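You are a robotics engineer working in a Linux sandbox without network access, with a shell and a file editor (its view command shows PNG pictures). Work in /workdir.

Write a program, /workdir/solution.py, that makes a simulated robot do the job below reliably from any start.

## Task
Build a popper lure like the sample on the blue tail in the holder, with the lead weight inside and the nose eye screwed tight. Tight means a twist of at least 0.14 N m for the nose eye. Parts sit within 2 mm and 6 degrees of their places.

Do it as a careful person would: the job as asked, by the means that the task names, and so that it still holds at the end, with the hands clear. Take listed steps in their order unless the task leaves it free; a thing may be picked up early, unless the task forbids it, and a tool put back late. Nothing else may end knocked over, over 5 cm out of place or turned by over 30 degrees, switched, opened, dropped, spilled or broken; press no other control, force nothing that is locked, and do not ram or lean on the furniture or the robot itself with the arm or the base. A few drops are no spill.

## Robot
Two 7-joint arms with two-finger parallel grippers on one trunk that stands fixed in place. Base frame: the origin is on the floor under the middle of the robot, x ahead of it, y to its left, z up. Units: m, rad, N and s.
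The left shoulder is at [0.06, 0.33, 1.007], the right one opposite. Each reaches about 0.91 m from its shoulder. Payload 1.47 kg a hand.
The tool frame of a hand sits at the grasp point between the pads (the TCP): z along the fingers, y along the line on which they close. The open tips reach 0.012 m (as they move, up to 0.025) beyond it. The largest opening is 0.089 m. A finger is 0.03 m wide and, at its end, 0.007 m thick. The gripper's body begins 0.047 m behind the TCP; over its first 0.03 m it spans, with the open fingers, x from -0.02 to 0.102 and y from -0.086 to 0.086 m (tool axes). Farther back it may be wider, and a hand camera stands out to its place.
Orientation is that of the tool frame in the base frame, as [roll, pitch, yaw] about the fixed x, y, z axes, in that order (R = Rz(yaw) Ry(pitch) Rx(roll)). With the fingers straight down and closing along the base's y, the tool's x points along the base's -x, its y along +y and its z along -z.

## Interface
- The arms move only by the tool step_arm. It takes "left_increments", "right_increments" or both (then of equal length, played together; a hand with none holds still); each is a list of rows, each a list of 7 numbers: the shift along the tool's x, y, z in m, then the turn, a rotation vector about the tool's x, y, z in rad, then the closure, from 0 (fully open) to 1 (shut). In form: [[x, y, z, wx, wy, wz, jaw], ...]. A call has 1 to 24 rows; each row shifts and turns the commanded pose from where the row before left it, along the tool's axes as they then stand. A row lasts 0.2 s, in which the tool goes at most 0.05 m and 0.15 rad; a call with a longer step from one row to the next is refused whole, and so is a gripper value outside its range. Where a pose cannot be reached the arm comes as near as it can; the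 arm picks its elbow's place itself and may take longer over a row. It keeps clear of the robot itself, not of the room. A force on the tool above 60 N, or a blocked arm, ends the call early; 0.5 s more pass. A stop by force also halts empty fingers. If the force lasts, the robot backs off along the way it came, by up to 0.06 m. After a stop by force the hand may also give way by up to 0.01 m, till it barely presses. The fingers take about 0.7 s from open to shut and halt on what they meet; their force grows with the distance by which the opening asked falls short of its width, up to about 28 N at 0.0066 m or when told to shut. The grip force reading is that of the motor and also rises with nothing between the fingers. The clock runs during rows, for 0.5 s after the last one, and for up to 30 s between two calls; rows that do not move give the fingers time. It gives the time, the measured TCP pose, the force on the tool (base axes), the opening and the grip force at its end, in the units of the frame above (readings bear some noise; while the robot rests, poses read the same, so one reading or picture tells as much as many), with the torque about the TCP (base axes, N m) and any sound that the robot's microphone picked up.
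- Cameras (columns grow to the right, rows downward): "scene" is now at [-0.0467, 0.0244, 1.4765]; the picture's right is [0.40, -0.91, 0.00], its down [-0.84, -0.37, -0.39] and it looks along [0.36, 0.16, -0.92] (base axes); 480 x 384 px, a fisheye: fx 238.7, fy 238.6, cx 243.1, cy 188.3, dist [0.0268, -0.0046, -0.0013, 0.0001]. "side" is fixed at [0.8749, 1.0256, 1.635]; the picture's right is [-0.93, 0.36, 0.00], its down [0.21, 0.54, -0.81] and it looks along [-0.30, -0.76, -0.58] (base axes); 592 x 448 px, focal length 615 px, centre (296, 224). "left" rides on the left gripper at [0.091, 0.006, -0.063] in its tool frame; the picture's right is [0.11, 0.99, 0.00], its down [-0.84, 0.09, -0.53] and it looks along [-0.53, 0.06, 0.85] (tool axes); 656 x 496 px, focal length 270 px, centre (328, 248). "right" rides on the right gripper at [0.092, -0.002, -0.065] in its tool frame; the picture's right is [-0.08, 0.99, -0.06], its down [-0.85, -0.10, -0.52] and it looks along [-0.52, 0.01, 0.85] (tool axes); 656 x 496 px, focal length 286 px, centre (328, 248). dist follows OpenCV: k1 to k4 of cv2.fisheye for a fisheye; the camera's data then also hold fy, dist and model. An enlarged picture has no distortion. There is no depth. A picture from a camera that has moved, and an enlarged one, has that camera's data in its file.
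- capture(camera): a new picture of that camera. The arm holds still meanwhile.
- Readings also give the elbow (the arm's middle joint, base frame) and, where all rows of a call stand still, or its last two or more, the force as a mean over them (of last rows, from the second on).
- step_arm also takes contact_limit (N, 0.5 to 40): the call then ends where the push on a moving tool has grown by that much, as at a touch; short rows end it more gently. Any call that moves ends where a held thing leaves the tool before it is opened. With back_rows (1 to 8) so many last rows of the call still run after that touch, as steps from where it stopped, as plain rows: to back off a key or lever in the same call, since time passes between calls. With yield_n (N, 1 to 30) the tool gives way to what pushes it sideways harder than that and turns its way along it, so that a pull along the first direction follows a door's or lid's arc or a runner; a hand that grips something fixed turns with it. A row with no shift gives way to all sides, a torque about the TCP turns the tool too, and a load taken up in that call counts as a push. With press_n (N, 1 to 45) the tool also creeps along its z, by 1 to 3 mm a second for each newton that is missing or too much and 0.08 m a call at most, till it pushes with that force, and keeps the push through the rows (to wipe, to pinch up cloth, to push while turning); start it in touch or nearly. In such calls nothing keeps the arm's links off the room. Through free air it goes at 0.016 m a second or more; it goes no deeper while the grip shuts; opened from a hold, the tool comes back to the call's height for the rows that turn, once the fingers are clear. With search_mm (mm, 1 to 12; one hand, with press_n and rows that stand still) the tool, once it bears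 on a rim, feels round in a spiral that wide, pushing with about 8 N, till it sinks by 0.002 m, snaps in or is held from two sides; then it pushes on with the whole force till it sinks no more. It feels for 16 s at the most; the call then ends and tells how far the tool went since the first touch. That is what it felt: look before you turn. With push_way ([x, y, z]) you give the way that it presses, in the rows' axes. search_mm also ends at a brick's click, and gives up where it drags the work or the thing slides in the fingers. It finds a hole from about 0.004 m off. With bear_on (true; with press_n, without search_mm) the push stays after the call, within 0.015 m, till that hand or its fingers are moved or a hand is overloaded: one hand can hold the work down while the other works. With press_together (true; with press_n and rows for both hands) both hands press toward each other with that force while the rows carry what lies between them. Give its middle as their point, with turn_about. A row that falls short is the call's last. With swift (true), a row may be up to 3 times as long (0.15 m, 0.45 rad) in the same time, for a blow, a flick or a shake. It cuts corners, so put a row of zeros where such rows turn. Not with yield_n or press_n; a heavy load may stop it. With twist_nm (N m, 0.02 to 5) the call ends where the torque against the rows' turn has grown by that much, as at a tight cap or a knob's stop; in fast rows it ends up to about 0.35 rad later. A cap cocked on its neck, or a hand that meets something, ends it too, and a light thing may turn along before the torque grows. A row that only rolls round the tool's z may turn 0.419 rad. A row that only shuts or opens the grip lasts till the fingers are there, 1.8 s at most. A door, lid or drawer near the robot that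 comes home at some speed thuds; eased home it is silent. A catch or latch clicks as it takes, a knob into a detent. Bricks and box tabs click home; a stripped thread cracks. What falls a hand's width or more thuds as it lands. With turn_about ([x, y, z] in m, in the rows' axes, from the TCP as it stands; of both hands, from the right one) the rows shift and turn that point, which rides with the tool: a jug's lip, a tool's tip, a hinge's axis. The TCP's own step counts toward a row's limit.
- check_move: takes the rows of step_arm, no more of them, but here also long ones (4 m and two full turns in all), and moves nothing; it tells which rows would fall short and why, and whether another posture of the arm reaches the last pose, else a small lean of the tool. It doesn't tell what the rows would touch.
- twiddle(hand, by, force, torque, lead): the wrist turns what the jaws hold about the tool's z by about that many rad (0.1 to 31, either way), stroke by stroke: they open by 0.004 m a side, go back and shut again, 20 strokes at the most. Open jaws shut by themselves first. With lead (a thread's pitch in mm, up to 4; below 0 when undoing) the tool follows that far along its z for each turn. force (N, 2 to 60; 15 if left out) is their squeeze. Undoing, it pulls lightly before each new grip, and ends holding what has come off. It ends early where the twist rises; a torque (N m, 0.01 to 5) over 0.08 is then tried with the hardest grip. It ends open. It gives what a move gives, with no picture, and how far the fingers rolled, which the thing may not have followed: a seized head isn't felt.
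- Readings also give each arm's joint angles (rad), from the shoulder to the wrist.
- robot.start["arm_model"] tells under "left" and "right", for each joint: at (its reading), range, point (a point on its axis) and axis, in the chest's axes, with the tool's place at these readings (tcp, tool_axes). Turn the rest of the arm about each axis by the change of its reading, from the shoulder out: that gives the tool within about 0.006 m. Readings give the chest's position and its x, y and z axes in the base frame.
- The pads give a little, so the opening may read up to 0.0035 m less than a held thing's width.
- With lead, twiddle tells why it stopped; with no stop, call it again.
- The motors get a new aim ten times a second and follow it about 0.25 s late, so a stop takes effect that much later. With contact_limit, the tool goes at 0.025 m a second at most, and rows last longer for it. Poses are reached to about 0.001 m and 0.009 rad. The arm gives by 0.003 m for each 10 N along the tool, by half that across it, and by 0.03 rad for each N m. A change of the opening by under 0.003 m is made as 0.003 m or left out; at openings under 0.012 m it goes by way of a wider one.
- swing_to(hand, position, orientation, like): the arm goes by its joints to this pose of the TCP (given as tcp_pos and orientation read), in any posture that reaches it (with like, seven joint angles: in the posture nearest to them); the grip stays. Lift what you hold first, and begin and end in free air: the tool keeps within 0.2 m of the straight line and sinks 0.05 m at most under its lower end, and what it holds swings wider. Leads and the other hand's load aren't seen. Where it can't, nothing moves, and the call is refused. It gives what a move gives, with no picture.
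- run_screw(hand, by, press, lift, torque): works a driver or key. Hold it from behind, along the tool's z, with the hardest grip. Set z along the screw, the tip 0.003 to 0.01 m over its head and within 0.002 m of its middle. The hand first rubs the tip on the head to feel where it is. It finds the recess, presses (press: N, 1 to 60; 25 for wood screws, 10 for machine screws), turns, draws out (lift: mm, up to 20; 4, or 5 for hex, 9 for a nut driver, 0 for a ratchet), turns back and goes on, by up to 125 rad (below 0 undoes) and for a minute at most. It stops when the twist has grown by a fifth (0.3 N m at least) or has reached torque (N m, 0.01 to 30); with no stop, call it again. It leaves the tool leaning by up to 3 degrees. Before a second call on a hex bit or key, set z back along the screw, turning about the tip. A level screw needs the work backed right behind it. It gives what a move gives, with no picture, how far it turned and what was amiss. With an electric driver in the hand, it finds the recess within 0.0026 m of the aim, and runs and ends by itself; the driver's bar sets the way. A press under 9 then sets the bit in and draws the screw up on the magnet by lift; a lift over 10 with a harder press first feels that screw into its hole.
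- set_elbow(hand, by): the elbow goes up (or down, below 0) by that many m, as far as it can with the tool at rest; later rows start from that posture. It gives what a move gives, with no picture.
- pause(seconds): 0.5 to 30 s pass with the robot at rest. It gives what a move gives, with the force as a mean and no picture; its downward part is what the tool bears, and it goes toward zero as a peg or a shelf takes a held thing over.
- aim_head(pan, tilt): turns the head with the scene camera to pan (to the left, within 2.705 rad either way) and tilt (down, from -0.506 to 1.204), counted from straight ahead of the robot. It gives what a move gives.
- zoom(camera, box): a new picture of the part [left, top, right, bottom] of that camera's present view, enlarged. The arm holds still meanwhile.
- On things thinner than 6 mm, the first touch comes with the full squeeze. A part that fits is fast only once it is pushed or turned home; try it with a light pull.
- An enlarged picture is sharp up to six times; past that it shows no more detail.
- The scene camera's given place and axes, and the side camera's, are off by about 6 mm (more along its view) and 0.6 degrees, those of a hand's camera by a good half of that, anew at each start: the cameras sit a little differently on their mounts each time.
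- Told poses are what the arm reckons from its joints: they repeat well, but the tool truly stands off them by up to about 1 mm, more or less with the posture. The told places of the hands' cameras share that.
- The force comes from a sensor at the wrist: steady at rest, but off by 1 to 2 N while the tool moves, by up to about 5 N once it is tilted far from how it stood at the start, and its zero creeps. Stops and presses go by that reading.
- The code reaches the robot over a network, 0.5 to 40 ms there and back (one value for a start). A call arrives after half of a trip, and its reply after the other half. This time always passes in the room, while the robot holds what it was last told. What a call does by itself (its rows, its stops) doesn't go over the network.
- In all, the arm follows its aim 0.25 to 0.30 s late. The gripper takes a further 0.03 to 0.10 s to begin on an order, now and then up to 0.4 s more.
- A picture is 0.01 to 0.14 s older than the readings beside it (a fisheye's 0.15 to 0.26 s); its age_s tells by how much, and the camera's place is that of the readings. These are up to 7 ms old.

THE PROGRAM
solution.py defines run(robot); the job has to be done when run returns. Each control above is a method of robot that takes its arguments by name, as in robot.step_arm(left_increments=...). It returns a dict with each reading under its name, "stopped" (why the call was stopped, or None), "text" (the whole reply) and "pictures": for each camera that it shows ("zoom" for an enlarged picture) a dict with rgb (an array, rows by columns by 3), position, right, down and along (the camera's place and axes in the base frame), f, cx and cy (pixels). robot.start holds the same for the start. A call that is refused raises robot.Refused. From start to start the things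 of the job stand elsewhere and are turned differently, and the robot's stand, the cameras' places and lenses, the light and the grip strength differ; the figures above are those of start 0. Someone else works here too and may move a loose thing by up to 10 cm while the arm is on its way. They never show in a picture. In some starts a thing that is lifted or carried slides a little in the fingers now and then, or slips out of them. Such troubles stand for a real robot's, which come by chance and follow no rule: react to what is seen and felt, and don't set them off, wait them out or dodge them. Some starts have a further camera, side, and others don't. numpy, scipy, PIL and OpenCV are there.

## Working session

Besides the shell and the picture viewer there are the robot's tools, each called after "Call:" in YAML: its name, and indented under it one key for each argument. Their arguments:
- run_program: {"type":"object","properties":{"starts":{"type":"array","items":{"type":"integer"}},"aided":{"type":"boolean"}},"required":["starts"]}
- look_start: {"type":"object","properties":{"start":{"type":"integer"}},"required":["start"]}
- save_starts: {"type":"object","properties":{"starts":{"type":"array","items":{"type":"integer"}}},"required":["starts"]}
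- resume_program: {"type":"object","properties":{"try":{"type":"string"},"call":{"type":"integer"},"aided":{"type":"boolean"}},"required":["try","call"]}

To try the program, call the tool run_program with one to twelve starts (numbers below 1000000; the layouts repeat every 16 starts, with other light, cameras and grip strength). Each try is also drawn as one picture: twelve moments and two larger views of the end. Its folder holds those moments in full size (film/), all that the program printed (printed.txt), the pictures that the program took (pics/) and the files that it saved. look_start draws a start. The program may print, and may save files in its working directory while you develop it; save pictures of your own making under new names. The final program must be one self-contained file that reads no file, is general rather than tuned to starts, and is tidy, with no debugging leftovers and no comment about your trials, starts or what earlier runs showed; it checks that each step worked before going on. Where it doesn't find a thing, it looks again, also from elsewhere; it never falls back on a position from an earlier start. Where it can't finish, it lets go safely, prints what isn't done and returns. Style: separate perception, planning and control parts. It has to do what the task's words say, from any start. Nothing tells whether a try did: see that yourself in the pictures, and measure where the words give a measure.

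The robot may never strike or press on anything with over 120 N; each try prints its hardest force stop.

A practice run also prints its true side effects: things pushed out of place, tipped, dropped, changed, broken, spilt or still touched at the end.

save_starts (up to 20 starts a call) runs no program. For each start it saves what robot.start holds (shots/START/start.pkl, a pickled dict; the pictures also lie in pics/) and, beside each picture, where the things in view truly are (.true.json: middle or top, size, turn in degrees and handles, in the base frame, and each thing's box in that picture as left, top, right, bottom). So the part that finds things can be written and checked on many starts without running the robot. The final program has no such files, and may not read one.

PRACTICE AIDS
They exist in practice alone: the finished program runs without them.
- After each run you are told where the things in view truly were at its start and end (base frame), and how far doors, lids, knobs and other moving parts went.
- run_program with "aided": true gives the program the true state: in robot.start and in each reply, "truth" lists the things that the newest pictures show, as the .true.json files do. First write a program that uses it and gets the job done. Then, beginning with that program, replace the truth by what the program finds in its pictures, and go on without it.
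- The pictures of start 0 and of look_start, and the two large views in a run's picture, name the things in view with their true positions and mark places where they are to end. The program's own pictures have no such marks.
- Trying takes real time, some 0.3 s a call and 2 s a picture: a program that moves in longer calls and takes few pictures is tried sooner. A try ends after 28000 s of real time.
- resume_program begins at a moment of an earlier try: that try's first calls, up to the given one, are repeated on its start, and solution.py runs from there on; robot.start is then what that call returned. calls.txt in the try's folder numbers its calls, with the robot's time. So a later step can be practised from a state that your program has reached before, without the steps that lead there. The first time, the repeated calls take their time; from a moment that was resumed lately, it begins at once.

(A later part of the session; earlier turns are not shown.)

View /workdir/runs/053_start264/film.png

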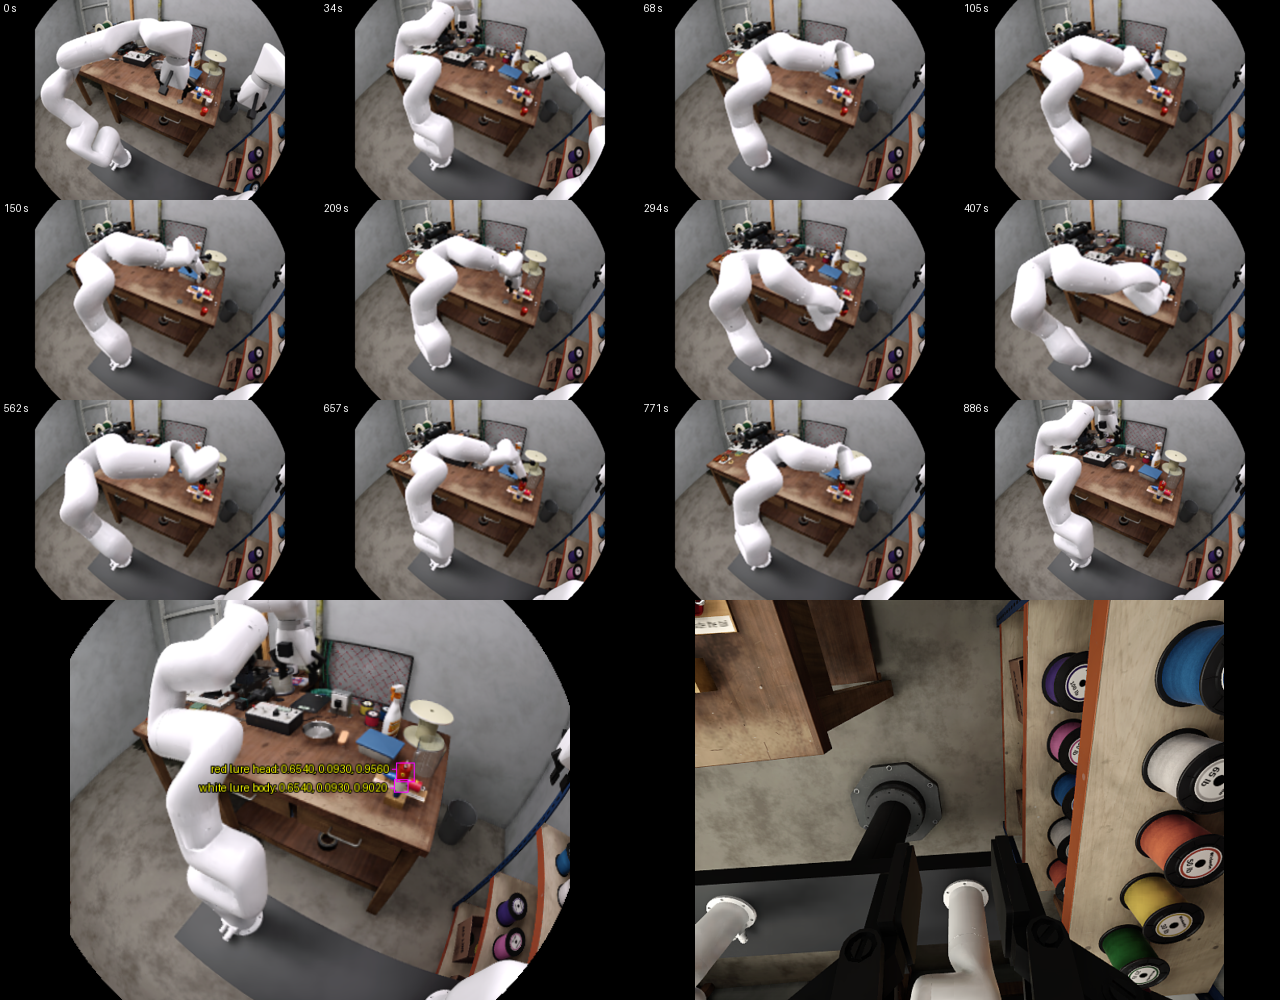

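Call:
resume_program:
  try: "053_start268"
  call: 538

```text
start 268: the program ran to its end; ended at 892 s after 10 calls; force stops 0; side effects: none; picture: runs/054_start268/film.png
truly, at the start (base frame, m): lead weight middle [0.724, -0.093, 0.814], turned -70.0 degrees; white lure body middle [0.593, 0.181, 0.827], turned 93.0 degrees; silver hook collar middle [0.654, 0.281, 0.808], turned 172.0 degrees; red lure head middle [0.607, 0.125, 0.828], turned 87.0 degrees; nose eye middle [0.613, -0.028, 0.809], turned 25.0 degrees; blue lure tail middle [0.666, 0.033, 0.893], turned -88.0 degrees
truly, at the end (base frame, m): lead weight middle [0.666, 0.033, 0.876], turned -57.0 degrees; white lure body middle [0.666, 0.033, 0.9], turned 162.0 degrees; silver hook collar middle [0.666, 0.029, 0.926], turned -93.0 degrees; red lure head middle [0.666, 0.034, 0.954], turned 87.0 degrees; nose eye middle [0.666, 0.033, 0.986], turned -6.0 degrees; blue lure tail middle [0.666, 0.033, 0.892], turned -90.0 degrees; lure sample middle [0.765, 0.066, 0.829], turned -89.0 degrees; tackle drawer middle [0.643, 0.154, 0.685], slid to 0.0596 (shut 0.0, open 0.32); measuring jug middle [0.92, 0.01, 0.877], turned 167.0 degrees; blue tub lid middle [0.915, 0.188, 0.861], turned -77.0 degrees; white rinse tub middle [0.915, 0.188, 0.834], turned -77.0 degrees; nail brush middle [0.843, 0.331, 0.821], turned 23.0 degrees
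truly, parts that move: tackle drawer slides from 0 (shut) to 320 (open) mm: 59.6 at the start, 59.6 to 59.6 on the way, 59.6 at the end
```

```bash
cd /workdir && cp tmp/final_v7.py solution.py && cmp solution.py runs/053_start271/solution.py && echo same as tested && python3 -m py_compile solution.py && grep -n -i -E 'open\(|pickle|truth|start [0-9]|trial|debug|log\(|earlier run' solution.py; grep -n '#' solution.py | grep -v '====' | cut -c1-150
```

```text
same as tested
27:# Geometry
102:# Shapes of the things
224:    width: float            # between the fingers
226:    seat: float             # height of its place over the top of the tail
227:    let_go: float           # height at which it is let go on the wire
228:    rests: tuple            # its axes in each way that it can rest; the usual one first
229:    grip: float             # height of the point that is taken between the pads
230:    overlap: float          # how far below that point the pads may reach
231:    lean: float = 25        # the best lean of the tool, in degrees
232:    period: float = 0       # the turn about the wire after which it looks the same; 0 if it is round
321:# Perception
461:ON_WIRE = [0.7 * MM, 0.7 * MM, 2 * MM], [0.01, 0.01, 0.1]     # how far a part can shift and turn there
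614:    if part is NOSE:    # its ring can also roll between the pads
733:# Planning
739:    ELBOW_ROOM = {1: 0.12, -1: 0.012}   # behind and beside the left shoulder, and the right one, which is by a shelf
924:    grip: Pose      # the tool in the part's frame
931:    CLEAR_HEIGHT = 0.045    # of the gripper's lowest point over the wire's tip
934:    WRIST_HEIGHT = 0.075    # over what is under it
935:    WORK_DEPTH = 0.14       # of the free part of the bench behind the holder
1155:# Control
1196:        self.wire_tip = None    # as this arm reckons it
1275:            return      # nothing has moved
1327:    PLAY = 2.0 * DEG        # by which screwing turns the tail in the holder
1328:    DRAG = 1.0 * DEG        # by which it turns the other parts against the tail
1329:    SNUG = 0.08             # N m
1330:    TIGHT = 0.21            # N m; what is asked, and a margin for the sensor
1338:        self.leads = dict.fromkeys(PARTS, self.DRAG)    # by which each part is set ahead of the holder's heading
1370:            # Under a loose nose eye the head turns with the collar, and the tail with either as far as its play goes.
1400:    # Getting about
1437:    # Looking
1449:        with suppress(Setback):     # any place near this one will do
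1530:    # Handling
1537:            self.bench.threaded.append(part)    # the wire is the last place left to look at
1695:                hand.turn(-4 * DEG, axis)      # a stop takes the strain off
1743:        except Exception as trouble:    # whatever it is, the hands must still let go
```

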